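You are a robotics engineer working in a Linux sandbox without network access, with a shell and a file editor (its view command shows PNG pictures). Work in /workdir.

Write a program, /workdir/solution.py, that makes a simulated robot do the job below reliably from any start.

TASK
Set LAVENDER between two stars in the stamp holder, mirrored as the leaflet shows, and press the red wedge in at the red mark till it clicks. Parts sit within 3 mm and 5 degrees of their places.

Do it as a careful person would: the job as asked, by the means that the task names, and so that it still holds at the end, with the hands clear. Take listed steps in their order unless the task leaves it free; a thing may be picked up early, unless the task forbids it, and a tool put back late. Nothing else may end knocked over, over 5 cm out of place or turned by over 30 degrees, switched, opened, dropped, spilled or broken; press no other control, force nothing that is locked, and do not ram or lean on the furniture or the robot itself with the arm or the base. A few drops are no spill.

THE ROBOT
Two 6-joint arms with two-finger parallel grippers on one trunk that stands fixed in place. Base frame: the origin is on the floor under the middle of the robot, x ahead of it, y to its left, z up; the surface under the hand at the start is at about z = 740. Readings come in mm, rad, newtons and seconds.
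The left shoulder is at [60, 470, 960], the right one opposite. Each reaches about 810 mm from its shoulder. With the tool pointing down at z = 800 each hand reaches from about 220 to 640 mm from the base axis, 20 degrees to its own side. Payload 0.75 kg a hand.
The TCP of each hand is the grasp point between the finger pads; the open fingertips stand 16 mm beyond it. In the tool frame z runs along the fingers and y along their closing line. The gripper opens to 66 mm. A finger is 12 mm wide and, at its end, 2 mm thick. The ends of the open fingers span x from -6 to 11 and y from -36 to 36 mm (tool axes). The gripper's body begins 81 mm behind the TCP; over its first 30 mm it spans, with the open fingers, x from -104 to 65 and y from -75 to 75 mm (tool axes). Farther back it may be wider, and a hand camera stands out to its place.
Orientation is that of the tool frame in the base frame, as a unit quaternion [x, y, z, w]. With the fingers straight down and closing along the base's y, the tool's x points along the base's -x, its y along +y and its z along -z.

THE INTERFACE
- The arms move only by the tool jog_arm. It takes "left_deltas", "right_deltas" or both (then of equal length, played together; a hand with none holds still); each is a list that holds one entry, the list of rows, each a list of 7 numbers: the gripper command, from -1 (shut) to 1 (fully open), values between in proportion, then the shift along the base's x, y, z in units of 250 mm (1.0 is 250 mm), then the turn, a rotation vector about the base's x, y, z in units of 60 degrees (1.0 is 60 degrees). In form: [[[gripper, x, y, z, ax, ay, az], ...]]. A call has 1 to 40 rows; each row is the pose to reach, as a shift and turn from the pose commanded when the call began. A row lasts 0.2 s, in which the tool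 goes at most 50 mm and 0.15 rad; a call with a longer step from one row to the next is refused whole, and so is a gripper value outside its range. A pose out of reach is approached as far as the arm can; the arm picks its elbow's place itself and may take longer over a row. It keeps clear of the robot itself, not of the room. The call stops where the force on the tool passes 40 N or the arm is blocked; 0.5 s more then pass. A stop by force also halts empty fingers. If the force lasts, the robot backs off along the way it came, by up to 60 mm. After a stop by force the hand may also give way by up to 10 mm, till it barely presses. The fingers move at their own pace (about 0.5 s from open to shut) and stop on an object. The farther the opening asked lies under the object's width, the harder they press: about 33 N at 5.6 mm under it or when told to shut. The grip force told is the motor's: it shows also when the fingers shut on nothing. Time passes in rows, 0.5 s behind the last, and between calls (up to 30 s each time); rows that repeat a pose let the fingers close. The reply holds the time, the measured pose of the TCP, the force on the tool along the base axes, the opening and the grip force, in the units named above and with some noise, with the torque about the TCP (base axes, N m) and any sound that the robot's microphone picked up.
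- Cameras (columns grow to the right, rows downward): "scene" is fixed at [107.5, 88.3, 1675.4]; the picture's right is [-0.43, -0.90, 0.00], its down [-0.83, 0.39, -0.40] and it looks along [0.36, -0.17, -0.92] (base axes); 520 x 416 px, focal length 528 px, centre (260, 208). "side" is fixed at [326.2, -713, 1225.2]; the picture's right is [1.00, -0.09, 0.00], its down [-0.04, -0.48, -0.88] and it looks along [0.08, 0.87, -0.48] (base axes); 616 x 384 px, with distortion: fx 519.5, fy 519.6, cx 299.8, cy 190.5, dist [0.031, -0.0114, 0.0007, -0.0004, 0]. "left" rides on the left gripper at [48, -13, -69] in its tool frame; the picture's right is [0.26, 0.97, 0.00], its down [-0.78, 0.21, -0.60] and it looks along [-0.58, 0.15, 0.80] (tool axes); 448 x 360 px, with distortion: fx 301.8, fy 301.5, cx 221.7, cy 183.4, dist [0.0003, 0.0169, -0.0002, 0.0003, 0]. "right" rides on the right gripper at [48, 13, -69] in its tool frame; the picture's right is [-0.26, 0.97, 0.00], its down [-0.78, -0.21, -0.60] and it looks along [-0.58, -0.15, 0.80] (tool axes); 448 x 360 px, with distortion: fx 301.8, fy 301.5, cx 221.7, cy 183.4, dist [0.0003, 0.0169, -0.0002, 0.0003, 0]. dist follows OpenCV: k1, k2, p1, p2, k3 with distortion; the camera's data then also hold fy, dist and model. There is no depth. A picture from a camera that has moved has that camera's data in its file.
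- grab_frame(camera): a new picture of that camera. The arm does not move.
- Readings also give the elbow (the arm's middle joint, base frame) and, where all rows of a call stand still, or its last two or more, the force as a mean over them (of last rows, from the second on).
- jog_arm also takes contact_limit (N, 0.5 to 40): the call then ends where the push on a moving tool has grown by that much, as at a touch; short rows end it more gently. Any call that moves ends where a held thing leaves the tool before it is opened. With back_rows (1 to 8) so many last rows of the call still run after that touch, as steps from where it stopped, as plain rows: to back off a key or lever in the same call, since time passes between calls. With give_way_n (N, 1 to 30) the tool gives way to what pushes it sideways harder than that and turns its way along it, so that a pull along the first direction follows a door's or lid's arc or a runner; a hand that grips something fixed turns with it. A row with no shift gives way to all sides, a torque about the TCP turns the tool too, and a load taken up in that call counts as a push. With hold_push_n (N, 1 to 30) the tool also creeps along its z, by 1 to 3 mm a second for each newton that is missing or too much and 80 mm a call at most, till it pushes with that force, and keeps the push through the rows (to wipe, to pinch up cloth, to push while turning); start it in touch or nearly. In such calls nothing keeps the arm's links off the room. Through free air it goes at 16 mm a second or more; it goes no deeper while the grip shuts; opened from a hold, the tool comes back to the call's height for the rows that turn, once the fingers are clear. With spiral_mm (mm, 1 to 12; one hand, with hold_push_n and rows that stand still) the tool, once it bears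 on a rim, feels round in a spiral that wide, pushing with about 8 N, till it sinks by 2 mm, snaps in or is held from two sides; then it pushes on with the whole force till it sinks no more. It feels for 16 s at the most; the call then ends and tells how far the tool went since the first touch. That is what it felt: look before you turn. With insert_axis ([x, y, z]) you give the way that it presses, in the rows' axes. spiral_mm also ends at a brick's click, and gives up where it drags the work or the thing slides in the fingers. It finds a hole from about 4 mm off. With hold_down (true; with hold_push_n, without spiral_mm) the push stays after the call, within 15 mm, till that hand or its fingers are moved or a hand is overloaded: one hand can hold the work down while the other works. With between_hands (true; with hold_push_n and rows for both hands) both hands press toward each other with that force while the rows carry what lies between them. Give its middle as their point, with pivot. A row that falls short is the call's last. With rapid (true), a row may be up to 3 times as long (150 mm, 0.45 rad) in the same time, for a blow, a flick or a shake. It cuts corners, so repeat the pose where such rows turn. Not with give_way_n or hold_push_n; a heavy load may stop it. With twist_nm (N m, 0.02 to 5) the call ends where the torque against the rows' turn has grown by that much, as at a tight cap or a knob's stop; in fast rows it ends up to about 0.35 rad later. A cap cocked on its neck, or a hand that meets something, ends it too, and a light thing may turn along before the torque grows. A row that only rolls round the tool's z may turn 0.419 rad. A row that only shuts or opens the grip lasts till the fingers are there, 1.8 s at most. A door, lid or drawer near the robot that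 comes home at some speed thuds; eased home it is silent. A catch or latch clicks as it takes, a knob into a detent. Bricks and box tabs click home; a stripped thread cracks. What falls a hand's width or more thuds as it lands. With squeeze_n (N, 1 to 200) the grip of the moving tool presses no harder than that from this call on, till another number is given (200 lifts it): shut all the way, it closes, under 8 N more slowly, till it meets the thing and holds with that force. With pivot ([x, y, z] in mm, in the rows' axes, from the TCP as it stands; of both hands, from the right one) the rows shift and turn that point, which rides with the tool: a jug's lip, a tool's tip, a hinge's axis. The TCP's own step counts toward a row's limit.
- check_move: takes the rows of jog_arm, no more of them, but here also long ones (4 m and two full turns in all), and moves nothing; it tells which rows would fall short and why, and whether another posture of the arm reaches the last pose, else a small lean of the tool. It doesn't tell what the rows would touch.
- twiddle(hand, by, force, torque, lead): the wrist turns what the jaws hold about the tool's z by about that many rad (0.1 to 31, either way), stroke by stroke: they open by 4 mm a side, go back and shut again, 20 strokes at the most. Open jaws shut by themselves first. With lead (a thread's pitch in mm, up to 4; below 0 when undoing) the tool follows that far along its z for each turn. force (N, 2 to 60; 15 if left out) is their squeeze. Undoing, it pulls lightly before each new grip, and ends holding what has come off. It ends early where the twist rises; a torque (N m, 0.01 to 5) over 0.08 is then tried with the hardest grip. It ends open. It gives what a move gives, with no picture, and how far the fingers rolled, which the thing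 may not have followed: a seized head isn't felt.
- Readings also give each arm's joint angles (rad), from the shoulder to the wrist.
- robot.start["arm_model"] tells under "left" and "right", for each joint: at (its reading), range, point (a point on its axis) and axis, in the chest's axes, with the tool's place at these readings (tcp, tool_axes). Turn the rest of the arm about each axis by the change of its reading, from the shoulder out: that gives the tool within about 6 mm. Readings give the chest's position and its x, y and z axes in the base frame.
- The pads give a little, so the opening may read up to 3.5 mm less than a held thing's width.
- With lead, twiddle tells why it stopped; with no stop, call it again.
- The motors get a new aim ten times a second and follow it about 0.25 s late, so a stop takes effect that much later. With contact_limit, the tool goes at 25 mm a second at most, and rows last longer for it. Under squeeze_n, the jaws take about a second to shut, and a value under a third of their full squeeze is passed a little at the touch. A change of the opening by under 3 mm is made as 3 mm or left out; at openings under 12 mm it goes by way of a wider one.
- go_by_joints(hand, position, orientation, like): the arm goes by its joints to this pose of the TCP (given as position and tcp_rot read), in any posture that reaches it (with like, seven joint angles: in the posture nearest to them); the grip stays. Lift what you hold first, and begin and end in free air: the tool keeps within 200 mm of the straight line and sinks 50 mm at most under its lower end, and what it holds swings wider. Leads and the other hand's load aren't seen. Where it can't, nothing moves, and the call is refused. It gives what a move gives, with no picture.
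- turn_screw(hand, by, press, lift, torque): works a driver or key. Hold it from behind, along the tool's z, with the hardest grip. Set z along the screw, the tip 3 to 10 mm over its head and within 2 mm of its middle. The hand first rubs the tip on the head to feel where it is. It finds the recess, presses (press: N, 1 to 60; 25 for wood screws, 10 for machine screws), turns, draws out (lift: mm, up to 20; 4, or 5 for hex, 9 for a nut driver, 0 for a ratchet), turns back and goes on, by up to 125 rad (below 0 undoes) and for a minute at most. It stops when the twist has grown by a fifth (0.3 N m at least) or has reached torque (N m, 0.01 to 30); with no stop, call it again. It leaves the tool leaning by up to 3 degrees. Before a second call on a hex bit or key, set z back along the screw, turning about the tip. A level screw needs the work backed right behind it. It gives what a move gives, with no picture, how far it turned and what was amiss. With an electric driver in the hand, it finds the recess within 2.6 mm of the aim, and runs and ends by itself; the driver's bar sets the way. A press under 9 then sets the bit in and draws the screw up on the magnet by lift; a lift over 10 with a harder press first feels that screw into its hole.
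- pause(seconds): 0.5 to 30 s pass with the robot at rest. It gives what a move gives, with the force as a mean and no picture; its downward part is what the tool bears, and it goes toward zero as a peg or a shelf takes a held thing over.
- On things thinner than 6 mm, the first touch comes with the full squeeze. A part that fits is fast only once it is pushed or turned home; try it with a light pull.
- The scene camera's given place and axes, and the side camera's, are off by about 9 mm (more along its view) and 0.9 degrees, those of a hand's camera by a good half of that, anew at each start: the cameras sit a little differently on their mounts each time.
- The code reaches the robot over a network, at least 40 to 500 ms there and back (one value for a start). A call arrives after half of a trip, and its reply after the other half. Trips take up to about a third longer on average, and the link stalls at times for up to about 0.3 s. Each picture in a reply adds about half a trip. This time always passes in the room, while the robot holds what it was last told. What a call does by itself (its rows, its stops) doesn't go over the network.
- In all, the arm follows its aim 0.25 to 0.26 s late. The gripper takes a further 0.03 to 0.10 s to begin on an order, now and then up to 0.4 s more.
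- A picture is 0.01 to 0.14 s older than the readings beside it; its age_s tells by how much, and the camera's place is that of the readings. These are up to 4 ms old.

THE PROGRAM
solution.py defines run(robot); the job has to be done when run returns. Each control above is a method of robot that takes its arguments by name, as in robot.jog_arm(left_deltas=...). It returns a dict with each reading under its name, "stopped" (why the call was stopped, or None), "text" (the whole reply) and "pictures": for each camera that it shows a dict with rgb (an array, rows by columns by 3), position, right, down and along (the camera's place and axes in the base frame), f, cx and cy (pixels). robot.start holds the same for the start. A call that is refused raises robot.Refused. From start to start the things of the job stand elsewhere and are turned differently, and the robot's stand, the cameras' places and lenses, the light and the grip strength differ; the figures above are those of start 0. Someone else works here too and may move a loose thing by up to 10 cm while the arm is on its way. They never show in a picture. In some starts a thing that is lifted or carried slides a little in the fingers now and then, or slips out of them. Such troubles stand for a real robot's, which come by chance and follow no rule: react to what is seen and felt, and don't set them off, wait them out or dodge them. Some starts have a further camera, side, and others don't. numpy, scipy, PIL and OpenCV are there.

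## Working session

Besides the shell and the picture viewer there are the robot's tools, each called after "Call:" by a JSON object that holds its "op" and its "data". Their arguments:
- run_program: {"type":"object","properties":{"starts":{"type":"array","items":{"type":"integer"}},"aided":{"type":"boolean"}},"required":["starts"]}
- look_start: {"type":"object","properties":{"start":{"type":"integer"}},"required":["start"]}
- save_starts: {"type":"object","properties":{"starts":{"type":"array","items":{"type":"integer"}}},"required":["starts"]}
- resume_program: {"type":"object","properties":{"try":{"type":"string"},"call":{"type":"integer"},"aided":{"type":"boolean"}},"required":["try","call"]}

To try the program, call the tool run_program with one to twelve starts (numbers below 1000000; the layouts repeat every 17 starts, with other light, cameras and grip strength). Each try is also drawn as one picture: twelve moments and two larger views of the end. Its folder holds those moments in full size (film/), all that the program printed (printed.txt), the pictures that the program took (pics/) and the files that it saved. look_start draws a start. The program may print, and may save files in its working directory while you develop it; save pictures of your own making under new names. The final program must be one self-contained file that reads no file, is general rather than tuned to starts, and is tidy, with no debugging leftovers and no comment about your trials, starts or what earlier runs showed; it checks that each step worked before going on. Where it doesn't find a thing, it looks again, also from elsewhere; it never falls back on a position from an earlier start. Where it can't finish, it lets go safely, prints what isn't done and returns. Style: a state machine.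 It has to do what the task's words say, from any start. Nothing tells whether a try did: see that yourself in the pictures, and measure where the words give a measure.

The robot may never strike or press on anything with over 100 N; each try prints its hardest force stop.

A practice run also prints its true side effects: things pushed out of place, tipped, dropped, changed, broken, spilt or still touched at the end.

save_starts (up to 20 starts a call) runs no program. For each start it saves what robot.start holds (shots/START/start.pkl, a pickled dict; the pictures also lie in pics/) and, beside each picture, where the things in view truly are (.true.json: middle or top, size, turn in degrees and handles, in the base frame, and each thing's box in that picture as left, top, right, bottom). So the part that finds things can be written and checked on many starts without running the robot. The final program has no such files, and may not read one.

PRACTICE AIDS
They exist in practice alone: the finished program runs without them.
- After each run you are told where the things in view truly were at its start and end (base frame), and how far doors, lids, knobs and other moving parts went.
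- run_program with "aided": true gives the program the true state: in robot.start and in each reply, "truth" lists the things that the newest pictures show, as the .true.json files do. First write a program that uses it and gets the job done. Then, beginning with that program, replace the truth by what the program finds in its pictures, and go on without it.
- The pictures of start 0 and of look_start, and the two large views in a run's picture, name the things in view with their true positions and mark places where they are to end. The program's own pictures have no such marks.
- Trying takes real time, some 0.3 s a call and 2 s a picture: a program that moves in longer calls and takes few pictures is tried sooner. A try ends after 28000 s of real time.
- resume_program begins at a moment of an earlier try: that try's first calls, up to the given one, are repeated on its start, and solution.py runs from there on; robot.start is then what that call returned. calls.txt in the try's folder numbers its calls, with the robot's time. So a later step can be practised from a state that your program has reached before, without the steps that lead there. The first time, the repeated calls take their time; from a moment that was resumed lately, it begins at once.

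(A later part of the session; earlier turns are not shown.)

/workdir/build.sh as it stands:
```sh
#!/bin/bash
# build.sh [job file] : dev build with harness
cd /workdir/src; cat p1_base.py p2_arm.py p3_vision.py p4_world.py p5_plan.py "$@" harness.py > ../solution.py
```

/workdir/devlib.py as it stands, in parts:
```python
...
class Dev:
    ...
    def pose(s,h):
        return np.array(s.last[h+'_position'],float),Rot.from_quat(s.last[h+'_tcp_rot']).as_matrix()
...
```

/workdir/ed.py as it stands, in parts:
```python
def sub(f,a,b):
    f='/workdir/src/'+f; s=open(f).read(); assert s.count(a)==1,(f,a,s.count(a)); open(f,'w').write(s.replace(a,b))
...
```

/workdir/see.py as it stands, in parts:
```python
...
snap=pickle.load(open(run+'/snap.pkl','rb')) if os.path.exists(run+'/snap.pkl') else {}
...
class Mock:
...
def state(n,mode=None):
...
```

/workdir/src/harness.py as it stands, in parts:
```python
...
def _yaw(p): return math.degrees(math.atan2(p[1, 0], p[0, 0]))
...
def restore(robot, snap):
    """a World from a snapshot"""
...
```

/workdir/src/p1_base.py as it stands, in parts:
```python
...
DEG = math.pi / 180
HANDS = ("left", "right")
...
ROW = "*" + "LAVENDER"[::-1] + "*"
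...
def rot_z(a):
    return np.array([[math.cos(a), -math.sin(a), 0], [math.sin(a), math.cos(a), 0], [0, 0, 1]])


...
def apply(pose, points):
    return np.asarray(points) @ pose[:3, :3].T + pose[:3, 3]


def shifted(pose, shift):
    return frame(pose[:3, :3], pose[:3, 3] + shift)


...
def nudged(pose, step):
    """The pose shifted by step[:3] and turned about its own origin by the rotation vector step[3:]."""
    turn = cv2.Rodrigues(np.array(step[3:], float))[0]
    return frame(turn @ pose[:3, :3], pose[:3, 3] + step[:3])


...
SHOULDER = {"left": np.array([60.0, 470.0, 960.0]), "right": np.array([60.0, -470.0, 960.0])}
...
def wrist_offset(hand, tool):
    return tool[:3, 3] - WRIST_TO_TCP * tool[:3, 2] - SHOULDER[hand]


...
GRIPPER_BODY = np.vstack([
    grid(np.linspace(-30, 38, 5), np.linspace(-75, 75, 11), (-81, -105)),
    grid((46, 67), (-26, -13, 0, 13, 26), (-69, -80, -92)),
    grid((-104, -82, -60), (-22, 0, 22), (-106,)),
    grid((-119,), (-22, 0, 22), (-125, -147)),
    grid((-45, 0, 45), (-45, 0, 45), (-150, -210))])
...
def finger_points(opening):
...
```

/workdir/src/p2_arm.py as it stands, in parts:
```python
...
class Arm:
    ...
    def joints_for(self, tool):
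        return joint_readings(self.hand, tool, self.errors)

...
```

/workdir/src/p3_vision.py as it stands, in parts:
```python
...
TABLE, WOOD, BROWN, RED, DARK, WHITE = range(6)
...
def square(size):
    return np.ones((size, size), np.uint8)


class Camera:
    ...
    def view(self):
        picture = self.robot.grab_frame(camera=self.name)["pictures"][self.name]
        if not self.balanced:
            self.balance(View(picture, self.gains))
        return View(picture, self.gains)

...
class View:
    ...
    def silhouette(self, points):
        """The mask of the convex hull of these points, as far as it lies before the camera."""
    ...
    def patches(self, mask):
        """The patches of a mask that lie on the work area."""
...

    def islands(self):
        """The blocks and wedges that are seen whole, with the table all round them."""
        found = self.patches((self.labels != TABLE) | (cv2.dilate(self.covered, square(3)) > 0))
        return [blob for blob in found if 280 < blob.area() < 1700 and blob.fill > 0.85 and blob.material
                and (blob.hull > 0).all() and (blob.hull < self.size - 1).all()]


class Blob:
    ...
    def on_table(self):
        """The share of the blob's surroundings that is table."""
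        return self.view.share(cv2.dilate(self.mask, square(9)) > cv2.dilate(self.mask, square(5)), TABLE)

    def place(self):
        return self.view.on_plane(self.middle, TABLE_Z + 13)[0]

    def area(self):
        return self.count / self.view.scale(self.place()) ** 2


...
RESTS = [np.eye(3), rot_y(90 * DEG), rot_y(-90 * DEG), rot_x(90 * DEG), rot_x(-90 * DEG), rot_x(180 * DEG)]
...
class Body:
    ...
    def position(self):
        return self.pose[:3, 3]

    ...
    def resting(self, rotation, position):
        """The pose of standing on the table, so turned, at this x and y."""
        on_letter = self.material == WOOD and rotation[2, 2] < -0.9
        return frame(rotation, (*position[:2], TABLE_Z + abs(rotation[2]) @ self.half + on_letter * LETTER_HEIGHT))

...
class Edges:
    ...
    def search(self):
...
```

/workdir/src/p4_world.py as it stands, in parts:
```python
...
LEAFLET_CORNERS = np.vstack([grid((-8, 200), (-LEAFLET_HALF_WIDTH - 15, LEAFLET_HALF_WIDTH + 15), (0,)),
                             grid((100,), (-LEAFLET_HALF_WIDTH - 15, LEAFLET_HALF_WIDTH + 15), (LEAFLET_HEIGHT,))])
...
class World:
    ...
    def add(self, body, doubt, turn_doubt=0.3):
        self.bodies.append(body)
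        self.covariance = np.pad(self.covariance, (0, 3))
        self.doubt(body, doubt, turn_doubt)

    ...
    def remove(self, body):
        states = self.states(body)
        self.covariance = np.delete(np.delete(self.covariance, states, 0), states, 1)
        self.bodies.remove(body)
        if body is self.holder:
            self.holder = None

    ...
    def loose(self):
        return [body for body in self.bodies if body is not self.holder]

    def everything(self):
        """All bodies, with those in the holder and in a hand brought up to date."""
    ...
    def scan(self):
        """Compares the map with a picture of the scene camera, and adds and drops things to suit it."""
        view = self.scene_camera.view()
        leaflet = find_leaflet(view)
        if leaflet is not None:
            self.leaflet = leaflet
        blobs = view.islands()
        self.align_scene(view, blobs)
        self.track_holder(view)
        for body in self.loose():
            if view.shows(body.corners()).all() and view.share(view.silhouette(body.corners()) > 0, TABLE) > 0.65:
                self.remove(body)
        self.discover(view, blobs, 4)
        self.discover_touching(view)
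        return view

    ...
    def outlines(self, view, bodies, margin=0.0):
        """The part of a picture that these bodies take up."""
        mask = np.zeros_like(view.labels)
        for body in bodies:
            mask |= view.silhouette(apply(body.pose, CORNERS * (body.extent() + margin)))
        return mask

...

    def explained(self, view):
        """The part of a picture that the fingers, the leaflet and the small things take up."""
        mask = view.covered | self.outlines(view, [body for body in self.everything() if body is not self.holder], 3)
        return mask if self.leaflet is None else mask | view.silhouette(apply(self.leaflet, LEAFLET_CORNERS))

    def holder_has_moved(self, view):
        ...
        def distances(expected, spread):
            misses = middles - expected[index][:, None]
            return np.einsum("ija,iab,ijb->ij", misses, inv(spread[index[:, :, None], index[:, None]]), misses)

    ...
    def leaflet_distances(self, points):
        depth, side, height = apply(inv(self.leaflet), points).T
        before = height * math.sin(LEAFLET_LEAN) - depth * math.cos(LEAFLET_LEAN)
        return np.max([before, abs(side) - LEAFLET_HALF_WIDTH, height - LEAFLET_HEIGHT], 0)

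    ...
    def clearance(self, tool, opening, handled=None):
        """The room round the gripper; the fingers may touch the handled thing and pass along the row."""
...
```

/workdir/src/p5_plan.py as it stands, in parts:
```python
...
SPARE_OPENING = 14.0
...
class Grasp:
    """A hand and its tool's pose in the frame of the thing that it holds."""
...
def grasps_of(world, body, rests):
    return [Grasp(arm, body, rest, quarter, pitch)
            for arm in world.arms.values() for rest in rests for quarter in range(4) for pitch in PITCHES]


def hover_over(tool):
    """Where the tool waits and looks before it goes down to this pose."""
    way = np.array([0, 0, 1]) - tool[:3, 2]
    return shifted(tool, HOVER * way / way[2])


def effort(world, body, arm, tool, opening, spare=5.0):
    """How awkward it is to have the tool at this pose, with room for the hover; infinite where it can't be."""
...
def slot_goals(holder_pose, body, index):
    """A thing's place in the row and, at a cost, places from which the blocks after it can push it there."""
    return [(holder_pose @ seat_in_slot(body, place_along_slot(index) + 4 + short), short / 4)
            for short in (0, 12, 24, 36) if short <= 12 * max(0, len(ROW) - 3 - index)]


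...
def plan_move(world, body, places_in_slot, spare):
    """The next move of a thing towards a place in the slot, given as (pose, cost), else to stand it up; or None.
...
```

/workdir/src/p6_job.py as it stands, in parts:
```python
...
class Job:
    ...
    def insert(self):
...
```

View /workdir/runs/032_start2006/film.png

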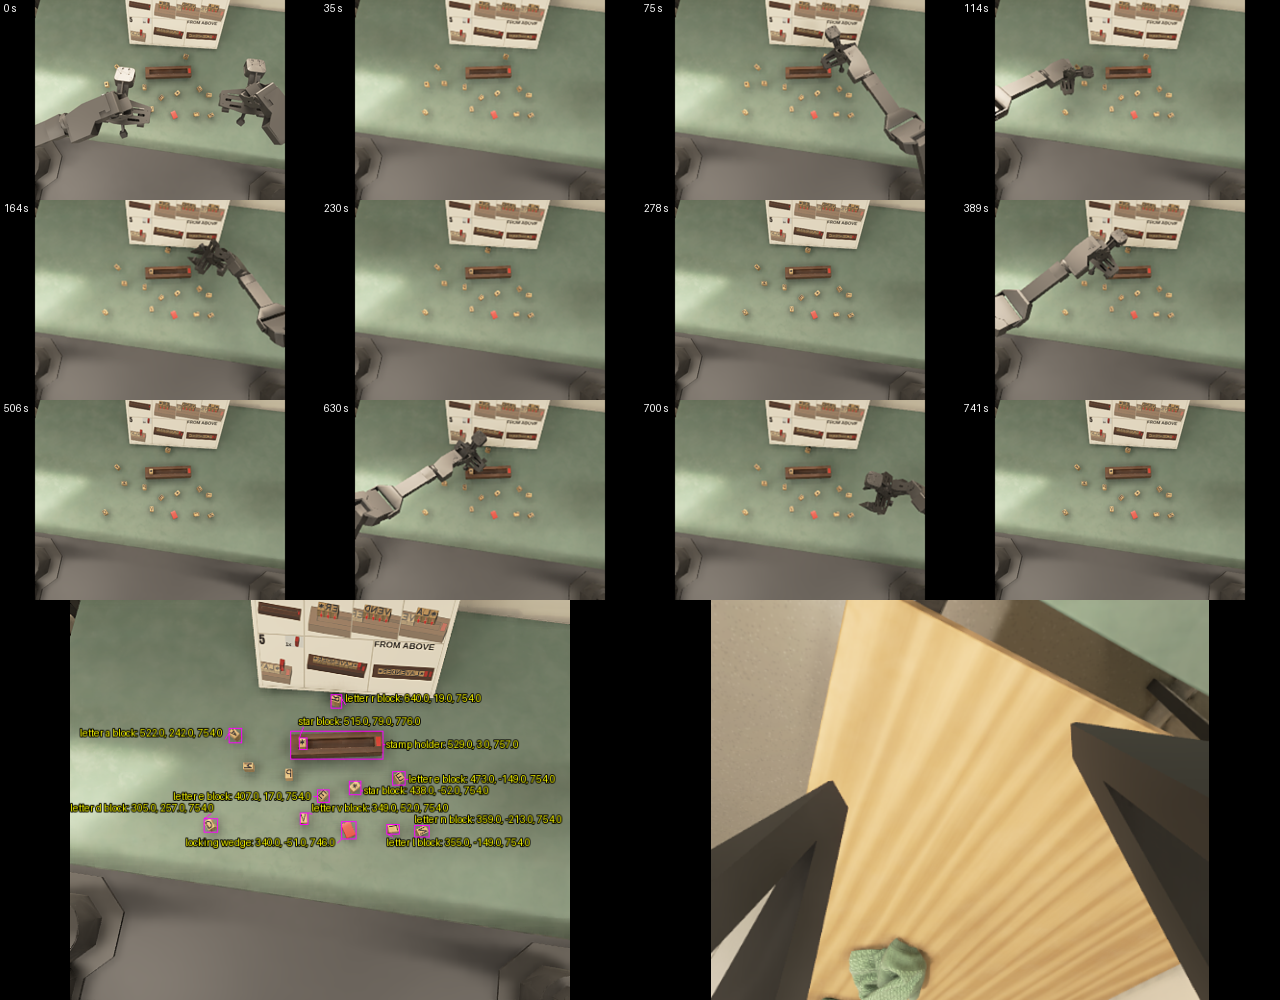

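```bash
cd /workdir && sed -n '/STATE PICK 83/,/STATE FISH 147/p' runs/032_start2006/dev.txt | cut -c1-200 | grep -v MAP; python see.py 032_start2006 88 94 97 101 104 149
```

```text
STATE PICK 83
  look 88 right corr [0.8 0.7 0.6] [ 0.1 -0.2 -0.2] sup H0.9 n 13
STATE CHOOSE 89
STATE SEARCH 89
  scan 91 n 13 -> 14
  look 95 left corr [-0.7  1.2 -0.4] [-0.2  0.1 -0. ] sup H1.0 n 14
  look 98 left corr [0. 0. 0.] [ 0. -0. -0.] sup  n 14
  look 101 left corr [0. 0. 0.] [ 0. -0. -0.] sup  n 14
  look 104 left corr [0. 0. 0.] [ 0. -0. -0.] sup  n 14
STATE CHOOSE 105
STATE INSPECT 105
  look 107 left corr [-0.1 -0.3 -0. ] [ 0.1 -0.2 -0.1] sup H0.9 *1.0 n 14
   row * 0.97 at -77.2 -0.5
   inspected 1 views 1 strays []
STATE CHOOSE 108
STATE SEARCH 108
  scan 110 n 14 -> 14
  look 113 left corr [-0.1  0.6  0.4] [0.  0.  0.1] sup H1.0 P0.8 M1.0 n 14
  look 116 left corr [ 0.1 -0.1  0.3] [-0.2 -0.1 -0.1] sup H1.0 V1.0 E1.0 *1.0 P1.0 M0.9 n 14
  look 119 left corr [ 0.3 -0.1 -0.5] [0.1 0.1 0. ] sup  n 14
  look 122 left corr [ 0. -0. -0.] [0. 0. 0.] sup  n 14
  look 125 left corr [ 0. -0. -0.] [0. 0. 0.] sup  n 14
  look 128 left corr [-0.4 -0.1 -0.2] [-0.  0. -0.] sup H1.0 n 14
  look 134 right corr [-0.6 -0.3 -0. ] [0.  0.3 0.4] sup W1.0 V0.9 E0.9 *0.9 P0.9 M1.0 n 14
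  look 137 right corr [ 0.2  0.  -0.6] [-0.2 -0.2 -0.2] sup H0.9 T1.0 E1.0 n 14
STATE CHOOSE 138
STATE INSPECT 138
  look 140 right corr [-0.5  0.2 -0.2] [ 0.  -0.1 -0. ] sup H0.6 P0.9 n 14
  look 146 left corr [0.  0.  0.8] [-0.1  0.   0. ] sup H0.9 *1.0 n 14
   row * 0.98 at -77.5 -0.5
   inspected 1 views 2 strays []
STATE CHOOSE 147
STATE FISH 147Traceback (most recent call last):
  File "/workdir/see.py", line 53, in <module>
    w,v=state(n)
        ~~~~~^^^
  File "/workdir/see.py", line 40, in state
    cam=log[n][1]['camera']; r=Mock(n)
        ~~~~~~~~~^^^^^^^^^^
KeyError: 'camera'
```

```bash
cd /workdir && python see.py 032_start2006 95 98 101 104 140 149
```

```text
(no output)
```

View /workdir/v/a.png

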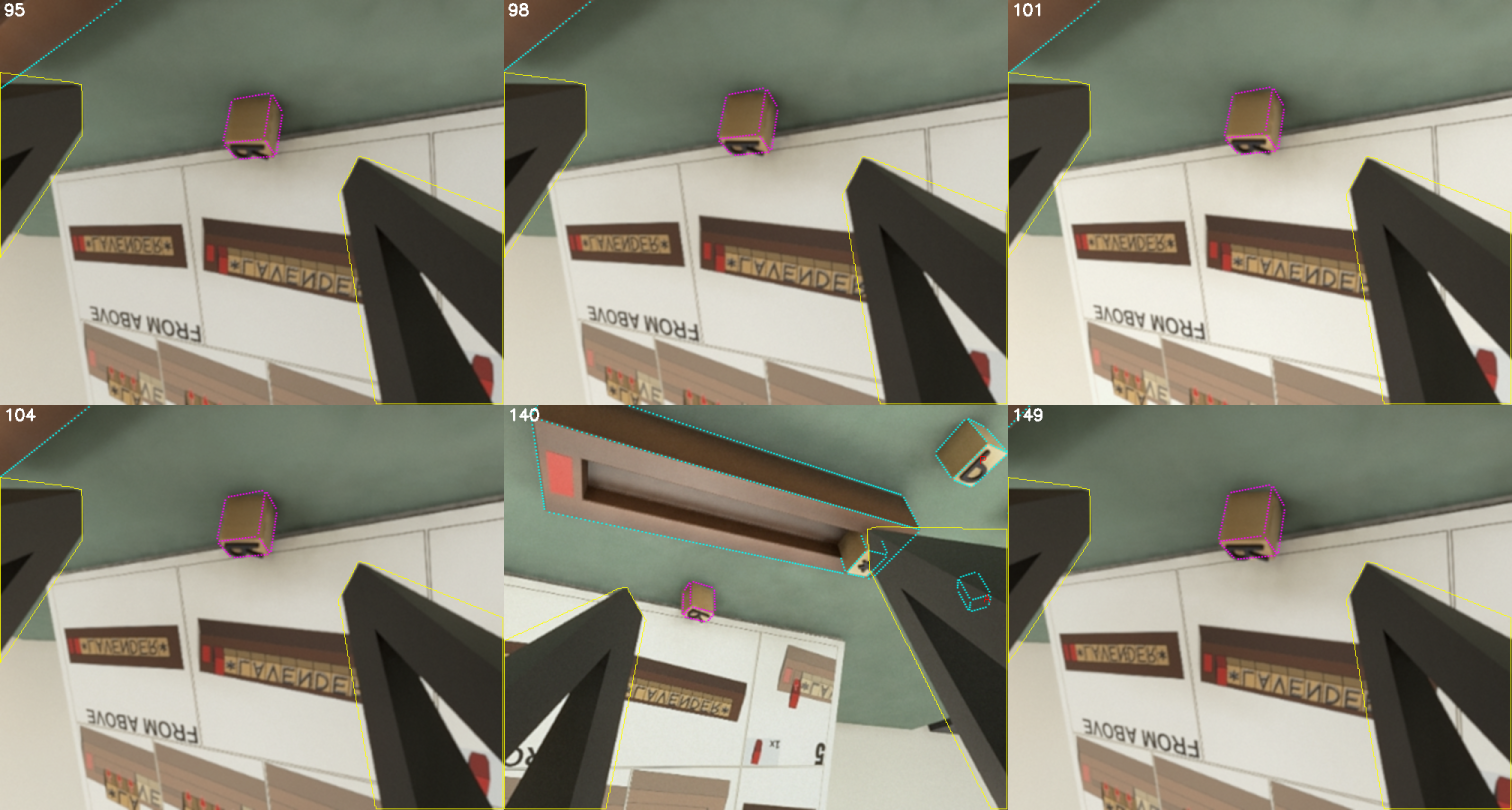

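```bash
cd /workdir && python see.py 032_start2006 95 104 140 149 labels && cat > x_r.py <<'EOF'
import sys
sys.argv=['see.py','032_start2006']
exec(open('/workdir/see.py').read())
w,v=state(104)
b=[b for b in w.loose() if not b.posed][0]
print(b.position, w.leaflet[:3,3], _yaw(w.leaflet), w.leaflet_distances(b.position[None]), w.holder.position)
import time
for yaw in (169,180,160,140,125,110,95):
    b.pose=b.resting(rot_z(yaw*DEG),b.position); b.posed=True; b.letter='R'; b.certainty=.3
    for spare in (5,1.5):
        t=time.time()
        m=plan_move(w,b,slot_goals(w.holder.pose,b,1),spare)
        print(yaw,spare, m and (round(m.cost,1),m.grasp.arm.hand,m.grasp.pitch,m.target[:3,3].round(), (b.pose@m.taken_at)[:3,2].round(2)), round(time.time()-t,1))
EOF
python x_r.py
```

```text
[635.32  23.71 753.  ] [664.71  -2.07 740.  ] 5.0 [29.98] [525.25   6.41 757.  ]
169 5 None 2.0
169 1.5 None 2.1
180 5 None 2.0
180 1.5 None 2.0
160 5 None 2.0
160 1.5 None 2.1
140 5 None 2.0
140 1.5 None 2.1
125 5 None 2.0
125 1.5 None 2.1
110 5 None 2.1
110 1.5 None 2.2
95 5 None 2.1
95 1.5 None 2.2
```

View /workdir/v/a.png

```text
The path /workdir/v/a.png does not exist. Please provide a valid path.
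```

```bash
cd /workdir && cat > x_r.py <<'EOF'
import sys
sys.argv=['see.py','032_start2006']
exec(open('/workdir/see.py').read())
w,v=state(104)
b=[b for b in w.loose() if not b.posed][0]
b.posed=True
for hand,arm in w.arms.items():
  bearing=math.atan2(*(b.position-SHOULDER[hand])[1::-1])
  print(hand,'bearing',round(bearing/DEG), arm.errors[10:13])
  for dy in (0,15,30):
    b.pose=b.resting(rot_z(bearing-np.sign(bearing)*dy*DEG),b.position)
    for quarter in (0,2):
      for pitch in (36,45,52,58,64,70,76):
        g=Grasp(arm,b,RESTS[0],quarter,pitch if quarter==0 else -pitch)
        t=b.pose@g.tool
        if t[0,2]<0: 
            g=Grasp(arm,b,RESTS[0],quarter,-g.pitch); t=b.pose@g.tool
        others=[o for o in w.everything() if o is not b]
        P=apply(t,GRIPPER_BODY)
        print(dy,quarter,g.pitch,'stretch',norm(wrist_offset(hand,t)).round(),norm(wrist_offset(hand,hover_over(t))).round(),'q',arm.joints_for(t).round(2),'room',round(w.clearance(t,36.,b),1),'table',(P[:,2].min()-740).round(),'holder',w.holder.distances(P).min().round(),'leaf',w.leaflet_distances(P).min().round(), w.leaflet_distances(apply(t,finger_points(36.))).min().round())
EOF
python x_r.py
```

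```text
left bearing -38 [-5.38  1.9  -3.27]
0 0 -36 stretch 610.0 597.0 q [-0.66  1.4   0.22  0.    0.89  0.02] room 6.8 table 48.0 holder 15.0 leaf 41.0 13.0
0 0 -45 stretch 579.0 561.0 q [-0.66  1.19  0.73 -0.    0.44  0.03] room -9.2 table 32.0 holder -2.0 leaf 53.0 18.0
0 0 -52 stretch 563.0 541.0 q [-0.66  1.15  0.9  -0.01  0.19  0.04] room -15.5 table 19.0 holder -9.0 leaf 58.0 19.0
0 0 -58 stretch 553.0 527.0 q [-0.66  1.14  0.99 -0.8   0.01  0.83] room -21.3 table 7.0 holder -14.0 leaf 61.0 19.0
0 0 -64 stretch 545.0 516.0 q [-0.66  1.14  1.05 -3.11  0.17  3.14] room -15.7 table -4.0 holder -9.0 leaf 59.0 19.0
0 0 -70 stretch 541.0 507.0 q [-0.66  1.17  1.09 -3.13  0.33  3.15] room -23.9 table -14.0 holder -17.0 leaf 54.0 18.0
0 0 -76 stretch 540.0 502.0 q [-0.66  1.2   1.1  -3.13  0.48  3.15] room -32.0 table -25.0 holder -12.0 leaf 50.0 18.0
0 2 36 stretch 608.0 595.0 q [-0.66  1.41  0.22  0.    0.89 -3.12] room 2.9 table 55.0 holder 21.0 leaf 40.0 12.0
0 2 45 stretch 577.0 559.0 q [-0.66  1.19  0.75 -0.    0.42 -3.11] room -9.6 table 30.0 holder -3.0 leaf 53.0 18.0
0 2 52 stretch 562.0 540.0 q [-0.66  1.14  0.91 -0.02  0.18 -3.1 ] room -13.7 table 10.0 holder -7.0 leaf 58.0 19.0
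0 2 58 stretch 552.0 526.0 q [-0.66  1.14  1.   -2.6   0.01 -0.52] room -18.8 table -9.0 holder -12.0 leaf 61.0 19.0
0 2 64 stretch 545.0 515.0 q [-0.66  1.15  1.06 -3.12  0.18 -0.  ] room -35.5 table -28.0 holder -16.0 leaf 59.0 19.0
0 2 70 stretch 541.0 507.0 q [-0.66  1.17  1.09 -3.13  0.34  0.01] room -54.0 table -47.0 holder -12.0 leaf 55.0 18.0
0 2 76 stretch 540.0 502.0 q [-0.66  1.21  1.1  -3.13  0.49  0.01] room -71.8 table -65.0 holder -17.0 leaf 51.0 18.0
15 0 -36 stretch 615.0 603.0 q [-0.71  1.4   0.22  0.23  0.93 -0.37] room 7.3 table 48.0 holder 14.0 leaf 59.0 15.0
15 0 -45 stretch 585.0 568.0 q [-0.73  1.23  0.64  0.45  0.55 -0.6 ] room -9.2 table 32.0 holder -2.0 leaf 74.0 22.0
15 0 -52 stretch 571.0 550.0 q [-0.74  1.18  0.82  0.81  0.37 -0.97] room -22.3 table 19.0 holder -15.0 leaf 81.0 22.0
15 0 -58 stretch 561.0 537.0 q [-0.74  1.17  0.92  1.35  0.3  -1.5 ] room -21.3 table 7.0 holder -14.0 leaf 85.0 23.0
15 0 -64 stretch 554.0 526.0 q [-0.75  1.18  0.98  1.9   0.33 -2.05] room -20.9 table -4.0 holder -14.0 leaf 87.0 23.0
15 0 -70 stretch 550.0 518.0 q [-0.76  1.2   1.02  2.24  0.43 -2.39] room -23.9 table -14.0 holder -17.0 leaf 83.0 23.0
15 0 -76 stretch 549.0 513.0 q [-0.76  1.24  1.02  2.43  0.54 -2.57] room -32.0 table -25.0 holder -12.0 leaf 78.0 22.0
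15 2 36 stretch 613.0 601.0 q [-0.71  1.41  0.22  0.23  0.92  2.77] room -1.4 table 55.0 holder 21.0 leaf 56.0 15.0
15 2 45 stretch 583.0 566.0 q [-0.73  1.23  0.67  0.46  0.54  2.52] room -8.6 table 30.0 holder -2.0 leaf 73.0 21.0
15 2 52 stretch 569.0 548.0 q [-0.74  1.18  0.84  0.84  0.36  2.15] room -13.7 table 10.0 holder -7.0 leaf 80.0 22.0
15 2 58 stretch 560.0 535.0 q [-0.75  1.17  0.93  1.38  0.3   1.6 ] room -18.8 table -9.0 holder -12.0 leaf 84.0 23.0
15 2 64 stretch 553.0 525.0 q [-0.75  1.18  0.99  1.92  0.33  1.07] room -35.5 table -28.0 holder -16.0 leaf 87.0 23.0
15 2 70 stretch 550.0 518.0 q [-0.76  1.2   1.02  2.25  0.43  0.74] room -54.0 table -47.0 holder -12.0 leaf 84.0 23.0
15 2 76 stretch 550.0 513.0 q [-0.76  1.24  1.02  2.43  0.55  0.57] room -71.8 table -65.0 holder -17.0 leaf 79.0 22.0
30 0 -36 stretch 629.0 618.0 q [-0.75  1.4   0.22  0.41  1.02 -0.72] room 7.3 table 48.0 holder 14.0 leaf 74.0 19.0
30 0 -45 stretch 604.0 589.0 q [-0.79  1.44  0.22  0.58  0.9  -0.86] room -9.2 table 32.0 holder -2.0 leaf 95.0 26.0
30 0 -52 stretch 592.0 574.0 q [-0.8   1.32  0.54  0.87  0.69 -1.16] room -22.3 table 19.0 holder -15.0 leaf 102.0 27.0
30 0 -58 stretch 584.0 563.0 q [-0.82  1.29  0.67  1.14  0.63 -1.44] room -21.3 table 7.0 holder -14.0 leaf 107.0 27.0
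30 0 -64 stretch 579.0 555.0 q [-0.83  1.29  0.74  1.42  0.62 -1.71] room -20.9 table -4.0 holder -14.0 leaf 111.0 28.0
30 0 -70 stretch 576.0 549.0 q [-0.84  1.31  0.77  1.66  0.65 -1.94] room -23.9 table -14.0 holder -17.0 leaf 105.0 27.0
30 0 -76 stretch 576.0 546.0 q [-0.85  1.35  0.77  1.85  0.71 -2.11] room -32.0 table -25.0 holder -12.0 leaf 97.0 27.0
30 2 36 stretch 627.0 616.0 q [-0.76  1.41  0.22  0.41  1.02  2.42] room 7.7 table 55.0 holder 21.0 leaf 61.0 18.0
30 2 45 stretch 602.0 588.0 q [-0.79  1.44  0.22  0.58  0.89  2.28] room 2.8 table 30.0 holder 10.0 leaf 82.0 26.0
30 2 52 stretch 591.0 573.0 q [-0.8   1.31  0.56  0.88  0.69  1.96] room -9.9 table 10.0 holder -3.0 leaf 93.0 26.0
30 2 58 stretch 583.0 562.0 q [-0.82  1.29  0.68  1.16  0.62  1.69] room -16.5 table -9.0 holder -4.0 leaf 101.0 27.0
30 2 64 stretch 578.0 555.0 q [-0.83  1.29  0.74  1.43  0.62  1.42] room -35.5 table -28.0 holder -13.0 leaf 108.0 28.0
30 2 70 stretch 576.0 549.0 q [-0.84  1.31  0.77  1.67  0.65  1.2 ] room -54.0 table -47.0 holder -12.0 leaf 109.0 27.0
30 2 76 stretch 577.0 546.0 q [-0.85  1.35  0.77  1.85  0.72  1.03] room -71.8 table -65.0 holder -17.0 leaf 105.0 27.0
right bearing 41 [-3.01  3.6  -0.3 ]
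0 0 -36 stretch 640.0 627.0 q [ 0.68  1.4   0.22  0.07  0.89 -0.04] room 7.3 table 48.0 holder 14.0 leaf 50.0 14.0
0 0 -45 stretch 609.0 591.0 q [ 0.68  1.44  0.23  0.07  0.7  -0.04] room -9.2 table 32.0 holder -2.0 leaf 63.0 20.0
0 0 -52 stretch 593.0 571.0 q [ 0.68  1.28  0.61  0.09  0.35 -0.06] room -22.3 table 19.0 holder -15.0 leaf 69.0 20.0
0 0 -58 stretch 582.0 557.0 q [ 0.68  1.25  0.76  0.15  0.14 -0.12] room -21.3 table 7.0 holder -14.0 leaf 73.0 21.0
0 0 -64 stretch 575.0 545.0 q [ 0.68  1.24  0.84  2.98  0.06 -2.95] room -20.9 table -4.0 holder -14.0 leaf 73.0 21.0
0 0 -70 stretch 570.0 537.0 q [ 0.68  1.26  0.89  3.14  0.23 -3.11] room -23.9 table -14.0 holder -17.0 leaf 69.0 20.0
0 0 -76 stretch 569.0 531.0 q [ 0.68  1.29  0.9   3.16  0.38 -3.13] room -32.0 table -25.0 holder -12.0 leaf 64.0 20.0
0 2 36 stretch 638.0 625.0 q [0.68 1.4  0.22 0.07 0.89 3.1 ] room 7.4 table 55.0 holder 21.0 leaf 48.0 13.0
0 2 45 stretch 607.0 589.0 q [0.68 1.44 0.23 0.07 0.7  3.1 ] room -9.1 table 30.0 holder -2.0 leaf 62.0 20.0
0 2 52 stretch 591.0 570.0 q [0.68 1.28 0.64 0.09 0.33 3.08] room -13.7 table 10.0 holder -7.0 leaf 68.0 20.0
0 2 58 stretch 581.0 556.0 q [0.68 1.24 0.77 0.16 0.12 3.01] room -16.5 table -9.0 holder -9.0 leaf 72.0 21.0
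0 2 64 stretch 574.0 544.0 q [0.68 1.24 0.85 3.01 0.07 0.16] room -35.5 table -28.0 holder -16.0 leaf 73.0 21.0
0 2 70 stretch 570.0 536.0 q [0.68 1.26 0.89 3.14 0.24 0.03] room -54.0 table -47.0 holder -12.0 leaf 69.0 20.0
0 2 76 stretch 569.0 531.0 q [0.68 1.29 0.9  3.16 0.38 0.01] room -71.8 table -65.0 holder -17.0 leaf 65.0 20.0
15 0 -36 stretch 645.0 633.0 q [ 0.73  1.4   0.22 -0.16  0.93  0.35] room 7.3 table 48.0 holder 14.0 leaf 68.0 17.0
15 0 -45 stretch 615.0 598.0 q [ 0.74  1.44  0.22 -0.27  0.75  0.45] room -9.2 table 32.0 holder -2.0 leaf 84.0 24.0
15 0 -52 stretch 600.0 580.0 q [ 0.75  1.34  0.48 -0.5   0.5   0.68] room -22.3 table 19.0 holder -15.0 leaf 91.0 24.0
15 0 -58 stretch 590.0 566.0 q [ 0.76  1.29  0.66 -0.89  0.35  1.08] room -21.3 table 7.0 holder -14.0 leaf 96.0 25.0
15 0 -64 stretch 583.0 556.0 q [ 0.77  1.28  0.75 -1.47  0.31  1.65] room -20.9 table -4.0 holder -14.0 leaf 99.0 25.0
15 0 -70 stretch 579.0 548.0 q [ 0.77  1.3   0.8  -1.95  0.36  2.13] room -23.9 table -14.0 holder -17.0 leaf 96.0 25.0
15 0 -76 stretch 578.0 543.0 q [ 0.78  1.33  0.81 -2.23  0.46  2.41] room -32.0 table -25.0 holder -12.0 leaf 90.0 24.0
15 2 36 stretch 643.0 630.0 q [ 0.73  1.4   0.22 -0.16  0.92 -2.79] room 10.3 table 55.0 holder 21.0 leaf 59.0 16.0
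15 2 45 stretch 613.0 596.0 q [ 0.75  1.44  0.22 -0.27  0.75 -2.69] room 4.2 table 30.0 holder 11.0 leaf 79.0 23.0
15 2 52 stretch 599.0 578.0 q [ 0.76  1.33  0.52 -0.52  0.49 -2.44] room -6.6 table 10.0 holder 0.0 leaf 89.0 24.0
15 2 58 stretch 589.0 565.0 q [ 0.76  1.29  0.67 -0.92  0.34 -2.03] room -16.5 table -9.0 holder -4.0 leaf 95.0 25.0
15 2 64 stretch 583.0 555.0 q [ 0.77  1.28  0.76 -1.49  0.31 -1.46] room -35.5 table -28.0 holder -10.0 leaf 99.0 25.0
15 2 70 stretch 579.0 547.0 q [ 0.77  1.3   0.8  -1.97  0.36 -0.99] room -54.0 table -47.0 holder -12.0 leaf 96.0 25.0
15 2 76 stretch 578.0 542.0 q [ 0.78  1.33  0.81 -2.24  0.46 -0.73] room -71.8 table -65.0 holder -17.0 leaf 92.0 24.0
30 0 -36 stretch 659.0 648.0 q [ 0.77  1.4   0.22 -0.35  1.02  0.7 ] room 7.3 table 48.0 holder 14.0 leaf 76.0 21.0
30 0 -45 stretch 633.0 619.0 q [ 0.8   1.44  0.22 -0.51  0.89  0.84] room -9.2 table 32.0 holder -2.0 leaf 104.0 28.0
30 0 -52 stretch 621.0 604.0 q [ 0.82  1.47  0.22 -0.67  0.8   0.97] room -22.3 table 19.0 holder -15.0 leaf 112.0 29.0
30 0 -58 stretch 613.0 593.0 q [ 0.83  1.5   0.22 -0.83  0.74  1.11] room -20.3 table 7.0 holder -13.0 leaf 117.0 29.0
30 0 -64 stretch 608.0 584.0 q [ 0.84  1.53  0.22 -1.02  0.69  1.28] room -20.9 table -4.0 holder -14.0 leaf 116.0 30.0
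30 0 -70 stretch 605.0 578.0 q [ 0.85  1.5   0.37 -1.32  0.65  1.58] room -23.9 table -14.0 holder -17.0 leaf 109.0 30.0
30 0 -76 stretch 605.0 575.0 q [ 0.86  1.53  0.38 -1.55  0.67  1.79] room -32.0 table -25.0 holder -11.0 leaf 102.0 29.0
30 2 36 stretch 657.0 646.0 q [ 0.77  1.4   0.22 -0.35  1.02 -2.43] room 14.4 table 55.0 holder 25.0 leaf 64.0 20.0
30 2 45 stretch 632.0 617.0 q [ 0.8   1.44  0.22 -0.51  0.89 -2.3 ] room 7.4 table 30.0 holder 14.0 leaf 86.0 28.0
30 2 52 stretch 620.0 602.0 q [ 0.82  1.47  0.22 -0.67  0.8  -2.17] room -1.9 table 10.0 holder 11.0 leaf 96.0 29.0
30 2 58 stretch 612.0 592.0 q [ 0.83  1.51  0.22 -0.84  0.74 -2.02] room -16.5 table -9.0 holder -0.0 leaf 105.0 29.0
30 2 64 stretch 607.0 584.0 q [ 0.84  1.54  0.22 -1.03  0.69 -1.85] room -35.5 table -28.0 holder -2.0 leaf 112.0 30.0
30 2 70 stretch 605.0 578.0 q [ 0.85  1.5   0.38 -1.34  0.65 -1.54] room -54.0 table -47.0 holder -12.0 leaf 117.0 30.0
30 2 76 stretch 605.0 575.0 q [ 0.86  1.54  0.37 -1.55  0.67 -1.35] room -71.8 table -65.0 holder -11.0 leaf 115.0 29.0
```

```bash
cd /workdir && ls runs | sed 's/_.*//' | uniq -c | tr '\n' ' '; echo; cat rep.py; cat > mv.py <<'EOF'
import glob,re,math
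n=0
for f in sorted(glob.glob('runs/0[1-3][0-9]_*/dev.txt')):
    if int(f[5:8])<17: continue
    L=open(f).read().split('\n'); n+=1
    prev=None; picked=set(); ev=[]; nmove=0
    last={}
    for i,l in enumerate(L):
        if l.startswith('MOVE'): nmove+=1; mv=l
        if l.startswith('   pick miss') or l.startswith('   grab'): picked.add(mv.split()[1])
        if l.startswith('MAP'):
            cur={}
            for m in re.finditer(r'(\S)\((-?\d+),(-?\d+)',l): cur.setdefault(m[1],[]).append((int(m[2]),int(m[3])))
            for k,ps in cur.items():
                if k in '?' : continue
                for p in ps:
                    if k in last and all(math.dist(p,q)>15 for q in last[k]) and k not in picked and not (k=='W' and 'None' in picked):
                        q=min(last[k],key=lambda q:math.dist(p,q)); ev.append((k,q,p,round(math.dist(p,q)),nmove))
                last[k]=list({*last.get(k,[]),*ps})
    print(f[5:-8],ev)
print(n)
EOF
python mv.py | grep -v '\[\]'
```

```text
      1 002       1 003       1 004       2 005       1 006       1 007       1 008       2 009       3 010       4 011       1 012       2 013       1 014       2 015       3 016       6 017       1 018       6 019       8 020      12 021      12 022      12 023       8 032 
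"""rep.py RUNGLOB: short report of runs"""
import sys,glob,re
for d in sorted(glob.glob('/workdir/runs/'+sys.argv[1]+'*')):
    try: L=open(d+'/dev.txt').read().split('\n')
    except Exception: continue
    st=[l.split()[1:] for l in L if l.startswith('STATE')]
    short={'PREPARE':'','SURVEY':'v','CHOOSE':'','SEARCH':'S','PULL':'U','PICK':'p','FISH':'F','CARRY':'','SET_DOWN':'d','INSERT':'i','INSPECT':'N','PRESS':'P','RECOVER':'R','FINISH':'.'}
    print(d.split('/')[-1],''.join(short[s[0]] for s in st),st[-1][1],'SNAP' if any('snap' in l for l in L) else 'nosnap',open(d+'/printed.txt').read().strip()[:150])
    n=0
    for i,l in enumerate(L):
        if l.startswith('STATE'): n=l.split()[2]
        if l.startswith('SETBACK'):
            t=l
            if 'Traceback' in l:
                j=i+1
                while L[j].startswith(' '): j+=1
                t=' | '.join(x.strip() for x in L[j-3:j+1])
            print('     ',n,t[:230])
        elif '!!' in l and 'snap' not in l: print('     ',l.strip()[:200])
017_start1 [('R', (406, 237), (391, 296), 61, 2)]
019_start26 [('H', (528, 44), (512, 47), 16, 0)]
019_start4 [('W', (371, 36), (407, -7), 56, 4)]
020_start25 [('V', (386, 352), (332, 372), 58, 7)]
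021_start103 [('V', (445, 514), (457, 438), 77, 7)]
021_start104 [('A', (362, 210), (399, 174), 52, 11)]
021_start105 [('A', (611, -4), (635, -71), 71, 10)]
021_start106 [('*', (448, 360), (433, 429), 71, 1)]
021_start107 [('A', (520, 378), (461, 366), 60, 13)]
021_start111 [('H', (548, 61), (532, 64), 16, 0)]
022_start119 [('N', (351, -229), (280, -172), 91, 6)]
022_start120 [('D', (451, 227), (477, 151), 80, 3)]
022_start122 [('R', (666, -182), (639, -264), 86, 2)]
023_start1004 [('D', (447, 231), (412, 323), 98, 4)]
023_start1007 [('R', (602, 134), (566, 176), 55, 2)]
023_start1012 [('H', (561, 44), (544, 47), 17, 0)]
023_start1013 [('D', (420, 321), (426, 397), 76, 5)]
032_start2000 [('R', (493, -99), (464, -9), 95, 2)]
032_start2005 [('H', (538, 126), (555, 192), 68, 2)]
65
```

```bash
cd /workdir && nproc && cat > mv2.py <<'EOF'
"""share of random moves of a wanted part after which no grasp of it exists"""
import sys,glob,pickle,copy,os,re
from multiprocessing import Pool
def job(run):
    sys.argv=['see.py',run]
    G={}
    exec(open('/workdir/see.py').read(),G)
    globals().update({k:v for k,v in G.items() if not k.startswith('__')})
    L=open('/workdir/runs/'+run+'/dev.txt').read()
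    n=int(re.search(r'STATE PICK (\d+)',L)[1]); k=max(x for x in snap if x<n)
    rng=np.random.default_rng(n); out=[]
    w=restore(Mock(k),copy.deepcopy(snap[k][1]))
    if w.holder is None: return []
    for i in range(11):
        c=[b for b in w.loose() if b.posed and (b.material==RED if i==10 else b.letter==ROW[i])]
        if not c: continue
        b=c[0]; p0=b.pose
        for t in range(12):
            a=rng.uniform(0,6.283); d=rng.uniform(50,100)
            b.pose=shifted(p0,(d*math.cos(a),d*math.sin(a),0))
            if min(o.distances(b.position[None])[0] for o in w.bodies if o is not b)<20 or w.leaflet_distances(b.position[None])[0]<22 or b.position[0]<250: continue
            grasps=grasps_of(w,b,RESTS[:1] if b.upright else RESTS)
            def ok():
                return any(effort(w,b,g.arm,nudged(b.pose,(0,0,0,0,0,s*DEG))@g.tool,g.width+SPARE_OPENING,1.5)<math.inf for s in (0,10,-10,20,-20) for g in grasps)
            r=ok(); r2=r3=r
            if not r:
                keep=w.bodies; w.bodies=[o for o in keep if o is not w.holder]; r2=ok()
                w.bodies=[b]; r3=ok(); w.bodies=keep
            out.append((run,i,p0[:2,3].round(),b.position[:2].round(),r,r2,r3,round(min(norm((b.position-SHOULDER[h])[:2]) for h in HANDS)),round(min(norm((p0[:3,3]-SHOULDER[h])[:2]) for h in HANDS)),round(w.leaflet_distances(b.position[None])[0])))
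        b.pose=p0; w.remove(b)
    return out
if __name__=='__main__':
    runs=[os.path.basename(r) for r in sorted(glob.glob('/workdir/runs/02[23]_*'))]
    with Pool(4,maxtasksperchild=1) as p: res=sum(p.map(job,runs,1),[])
    pickle.dump(res,open('/workdir/mv2.pkl','wb'))
    print(len(res),'no grasp',sum(not r[4] for r in res),'w/o holder',sum(not r[5] for r in res),'w/o all',sum(not r[6] for r in res), 'near leaflet',sum(r[9]<45 for r in res), 'near leaflet & graspable',sum(r[9]<45 and r[4] for r in res))
    print('max start dist',sorted({r[8] for r in res})[-12:])
    for r in res:
        if not r[4]: print(*r)
EOF
OMP_NUM_THREADS=1 timeout 560 python mv2.py
```

```text
2
```

```bash
cd /workdir && pkill -f mv2.py; cat > mv3.py <<'EOF'
import mv2,time
t=time.time(); r=mv2.job('022_start119'); print(len(r),time.time()-t); 
for x in r:
    if not x[4]: print(x)
EOF
OMP_NUM_THREADS=1 timeout 300 python mv3.py
```

```text
109 0.9718399047851562
('022_start119', 1, array([614., -87.]), array([570.,  -6.]), False, True, True, 689, 674, 88)
('022_start119', 1, array([614., -87.]), array([640., -36.]), False, False, False, 725, 674, 26)
```

```bash
cd /workdir && sed -i "s/    with Pool(4,maxtasksperchild=1) as p: res=sum(p.map(job,runs,1),\[\])/    res=sum(map(job,runs),[])/" mv2.py && OMP_NUM_THREADS=1 timeout 400 python mv2.py | cut -c1-150
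```

```text
Traceback (most recent call last):
ValueError: not enough values to unpack (expected 2, got 0)

During handling of the above exception, another exception occurred:

Traceback (most recent call last):
  File "/workdir/mv2.py", line 34, in <module>
    res=sum(map(job,runs),[])
  File "/workdir/mv2.py", line 21, in job
    if min(o.distances(b.position[None])[0] for o in w.bodies if o is not b)<20 or w.leaflet_distances(b.position[None])[0]<22 or b.position[0]<250: continue
                                                                                   ~~~~~~~~~~~~~~~~~~~^^^^^^^^^^^^^^^^^^
  File "/workdir/solution.py", line 1343, in leaflet_distances
    depth, side, height = apply(inv(self.leaflet), points).T
                                ~~~^^^^^^^^^^^^^^
numpy.linalg.LinAlgError: 0-dimensional array given. Array must be at least two-dimensional
```

```bash
cd /workdir && sed -i "s/if w.holder is None: return \[\]/if w.holder is None or w.leaflet is None: return []/" mv2.py && OMP_NUM_THREADS=1 timeout 400 python mv2.py | cut -c1-150 > mv2.txt; head -2 mv2.txt; tail -n +3 mv2.txt | awk 'NR%2==0' | head -80
```

```text
2261 no grasp 28 w/o holder 22 w/o all 20 near leaflet 71 near leaflet & graspable 63
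max start dist [679, 681, 682, 685, 686, 687, 688, 691, 694, 696, 698, 701]
022_start118 4 [594. -68.] [617. -15.] False False False 719 668 47
022_start119 1 [614. -87.] [570.  -6.] False True True 689 674 88
022_start120 9 [726. 525.] [820. 526.] False False False 762 669 85
022_start122 1 [ 666. -182.] [ 761. -183.] False False False 758 671 35
022_start122 1 [ 666. -182.] [ 734. -189.] False False False 730 671 40
022_start122 7 [589. -32.] [606.  17.] False True True 709 686 38
022_start123 3 [603.  63.] [607.  -9.] False False True 716 679 45
022_start130 5 [561. -13.] [627. -10.] False False False 731 678 42
023_start1004 9 [724. 528.] [818. 529.] False False False 760 666 90
023_start1006 1 [ 668. -163.] [ 763. -166.] False False False 766 681 48
023_start1008 1 [ 670. -154.] [658. -66.] False False True 722 687 62
023_start1010 7 [739. 324.] [804. 366.] False False False 751 694 218
023_start1010 10 [524. -75.] [565.  -8.] False True True 685 610 99
023_start1014 5 [557.  -4.] [610.  36.] False True True 701 682 60
```

```bash
cd /workdir && python see.py 032_start2006 95 104 140 149 labels
```

```text
(no output)
```

View /workdir/v/a.png

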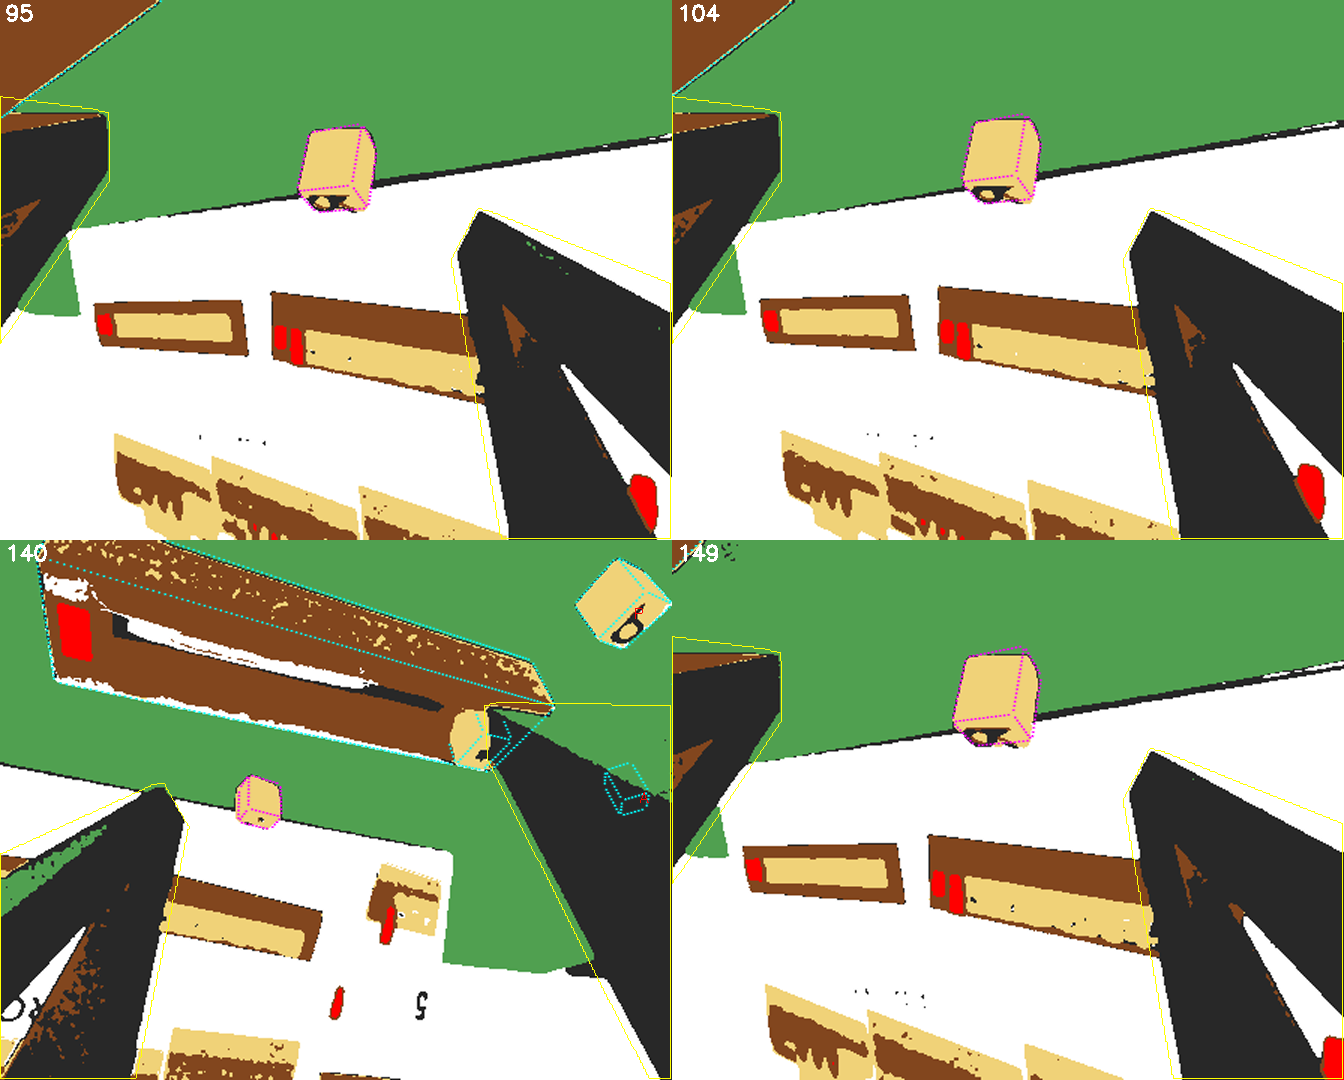

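```bash
cd /workdir && cp -r src src_old032 && cat ed.py && cat > /tmp/e.py <<'EOF'
import sys; sys.path.insert(0,'/workdir')
from ed import *
sub('p3_vision.py','''    def islands(self):
        """The blocks and wedges that are seen whole, with the table all round them."""
        found = self.patches((self.labels != TABLE) | (cv2.dilate(self.covered, square(3)) > 0))
        return [blob for blob in found if 280 < blob.area() < 1700 and blob.fill > 0.85 and blob.material
                and (blob.hull > 0).all() and (blob.hull < self.size - 1).all()]
''','''    def islands(self, leaflet):
        """The blocks and wedges that are seen whole against the table, or partly against the leaflet (a mask)."""
        paper = (cv2.dilate(leaflet, square(15)) > 0) & np.isin(self.labels, (DARK, WHITE))
        found = self.patches((self.labels != TABLE) & ~paper | (cv2.dilate(self.covered, square(3)) > 0))
        return [blob for blob in found if 280 < blob.area() < 1700 and blob.fill > 0.85 and blob.material
                and blob.on_table() > 0.25 and (blob.hull > 0).all() and (blob.hull < self.size - 1).all()]
''')
sub('p4_world.py','''        blobs = view.islands()
        self.align_scene''','''        blobs = view.islands(self.leaflet_outline(view))
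        self.align_scene''')
sub('p4_world.py','''        blobs = view.islands()
        for last''','''        blobs = view.islands(self.leaflet_outline(view))
        for last''')
sub('p4_world.py','''    def explained(self, view):
        """The part of a picture that the fingers, the leaflet and the small things take up."""
        mask = view.covered | self.outlines(view, [body for body in self.everything() if body is not self.holder], 3)
        return mask if self.leaflet is None else mask | view.silhouette(apply(self.leaflet, LEAFLET_CORNERS))
''','''    def leaflet_outline(self, view):
        return 0 * view.labels if self.leaflet is None else view.silhouette(apply(self.leaflet, LEAFLET_CORNERS))

    def explained(self, view):
        """The part of a picture that the fingers, the leaflet and the small things take up."""
        small = [body for body in self.everything() if body is not self.holder]
        return view.covered | self.leaflet_outline(view) | self.outlines(view, small, 3)
''')
EOF
python /tmp/e.py && ./build.sh p6_job.py && cat > x_r.py <<'EOF'
b=min(w.loose(),key=lambda b:norm(b.position[:2]-(636,24)))
print(n,b.position.round(1),b.posed,round(_yaw(b.pose)),b.pose[2,2].round(2),b.letter,b.certainty,b.letter_end_seen,len(w.bodies),[ (bl.place().round(),round(bl.fill,2),round(bl.on_table(),2)) for bl in v.islands(w.leaflet_outline(v))])
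EOF
X=x_r.py python see.py 032_start2006 95 104 140 149 redo
```

```text
def sub(f,a,b):
    f='/workdir/src/'+f; s=open(f).read(); assert s.count(a)==1,(f,a,s.count(a)); open(f,'w').write(s.replace(a,b))
def cut(f,a,b,new):
    f='/workdir/src/'+f; s=open(f).read(); assert s.count(a)==1,(f,a,s.count(a)); i=s.index(a); j=s.index(b,i+len(a)); open(f,'w').write(s[:i]+new+s[j:])
  look 95 left corr [-0.7  1.2 -0.3] [-0.2  0.1 -0. ] sup H1.0 R0.9 n 14
95 [636.2  23.4 753. ] True 169 1.0 R 0.23401736398060777 0.8080844389677762 14 [(array([635.,  24., 753.]), 0.92, np.float64(0.6))]
  look 104 left corr [-0.1  0.   0.1] [-0.  0.  0.] sup R1.0 n 14
104 [636.6  23.2 753. ] True 169 1.0 R 0.22304143223649703 0.8291565714132354 14 [(array([635.,  24., 753.]), 0.92, np.float64(0.61))]
  look 140 right corr [-0.5  0.2 -0.2] [ 0.  -0.1 -0. ] sup H0.6 P0.9 ?1.0 n 14
140 [636.4  23.  753. ] True 169 1.0 None 0.0 0.5631871366566181 14 [(array([636.,  23., 753.]), 0.97, np.float64(0.6))]
  look 149 left corr [ 0.1  0.1 -0.5] [ 0.  0. -0.] sup R1.0 n 14
149 [637.2  22.5 753. ] True 169 1.0 R 0.23148168889017356 0.8935783263766445 14 [(array([636.,  23., 753.]), 0.9, np.float64(0.62))]
```

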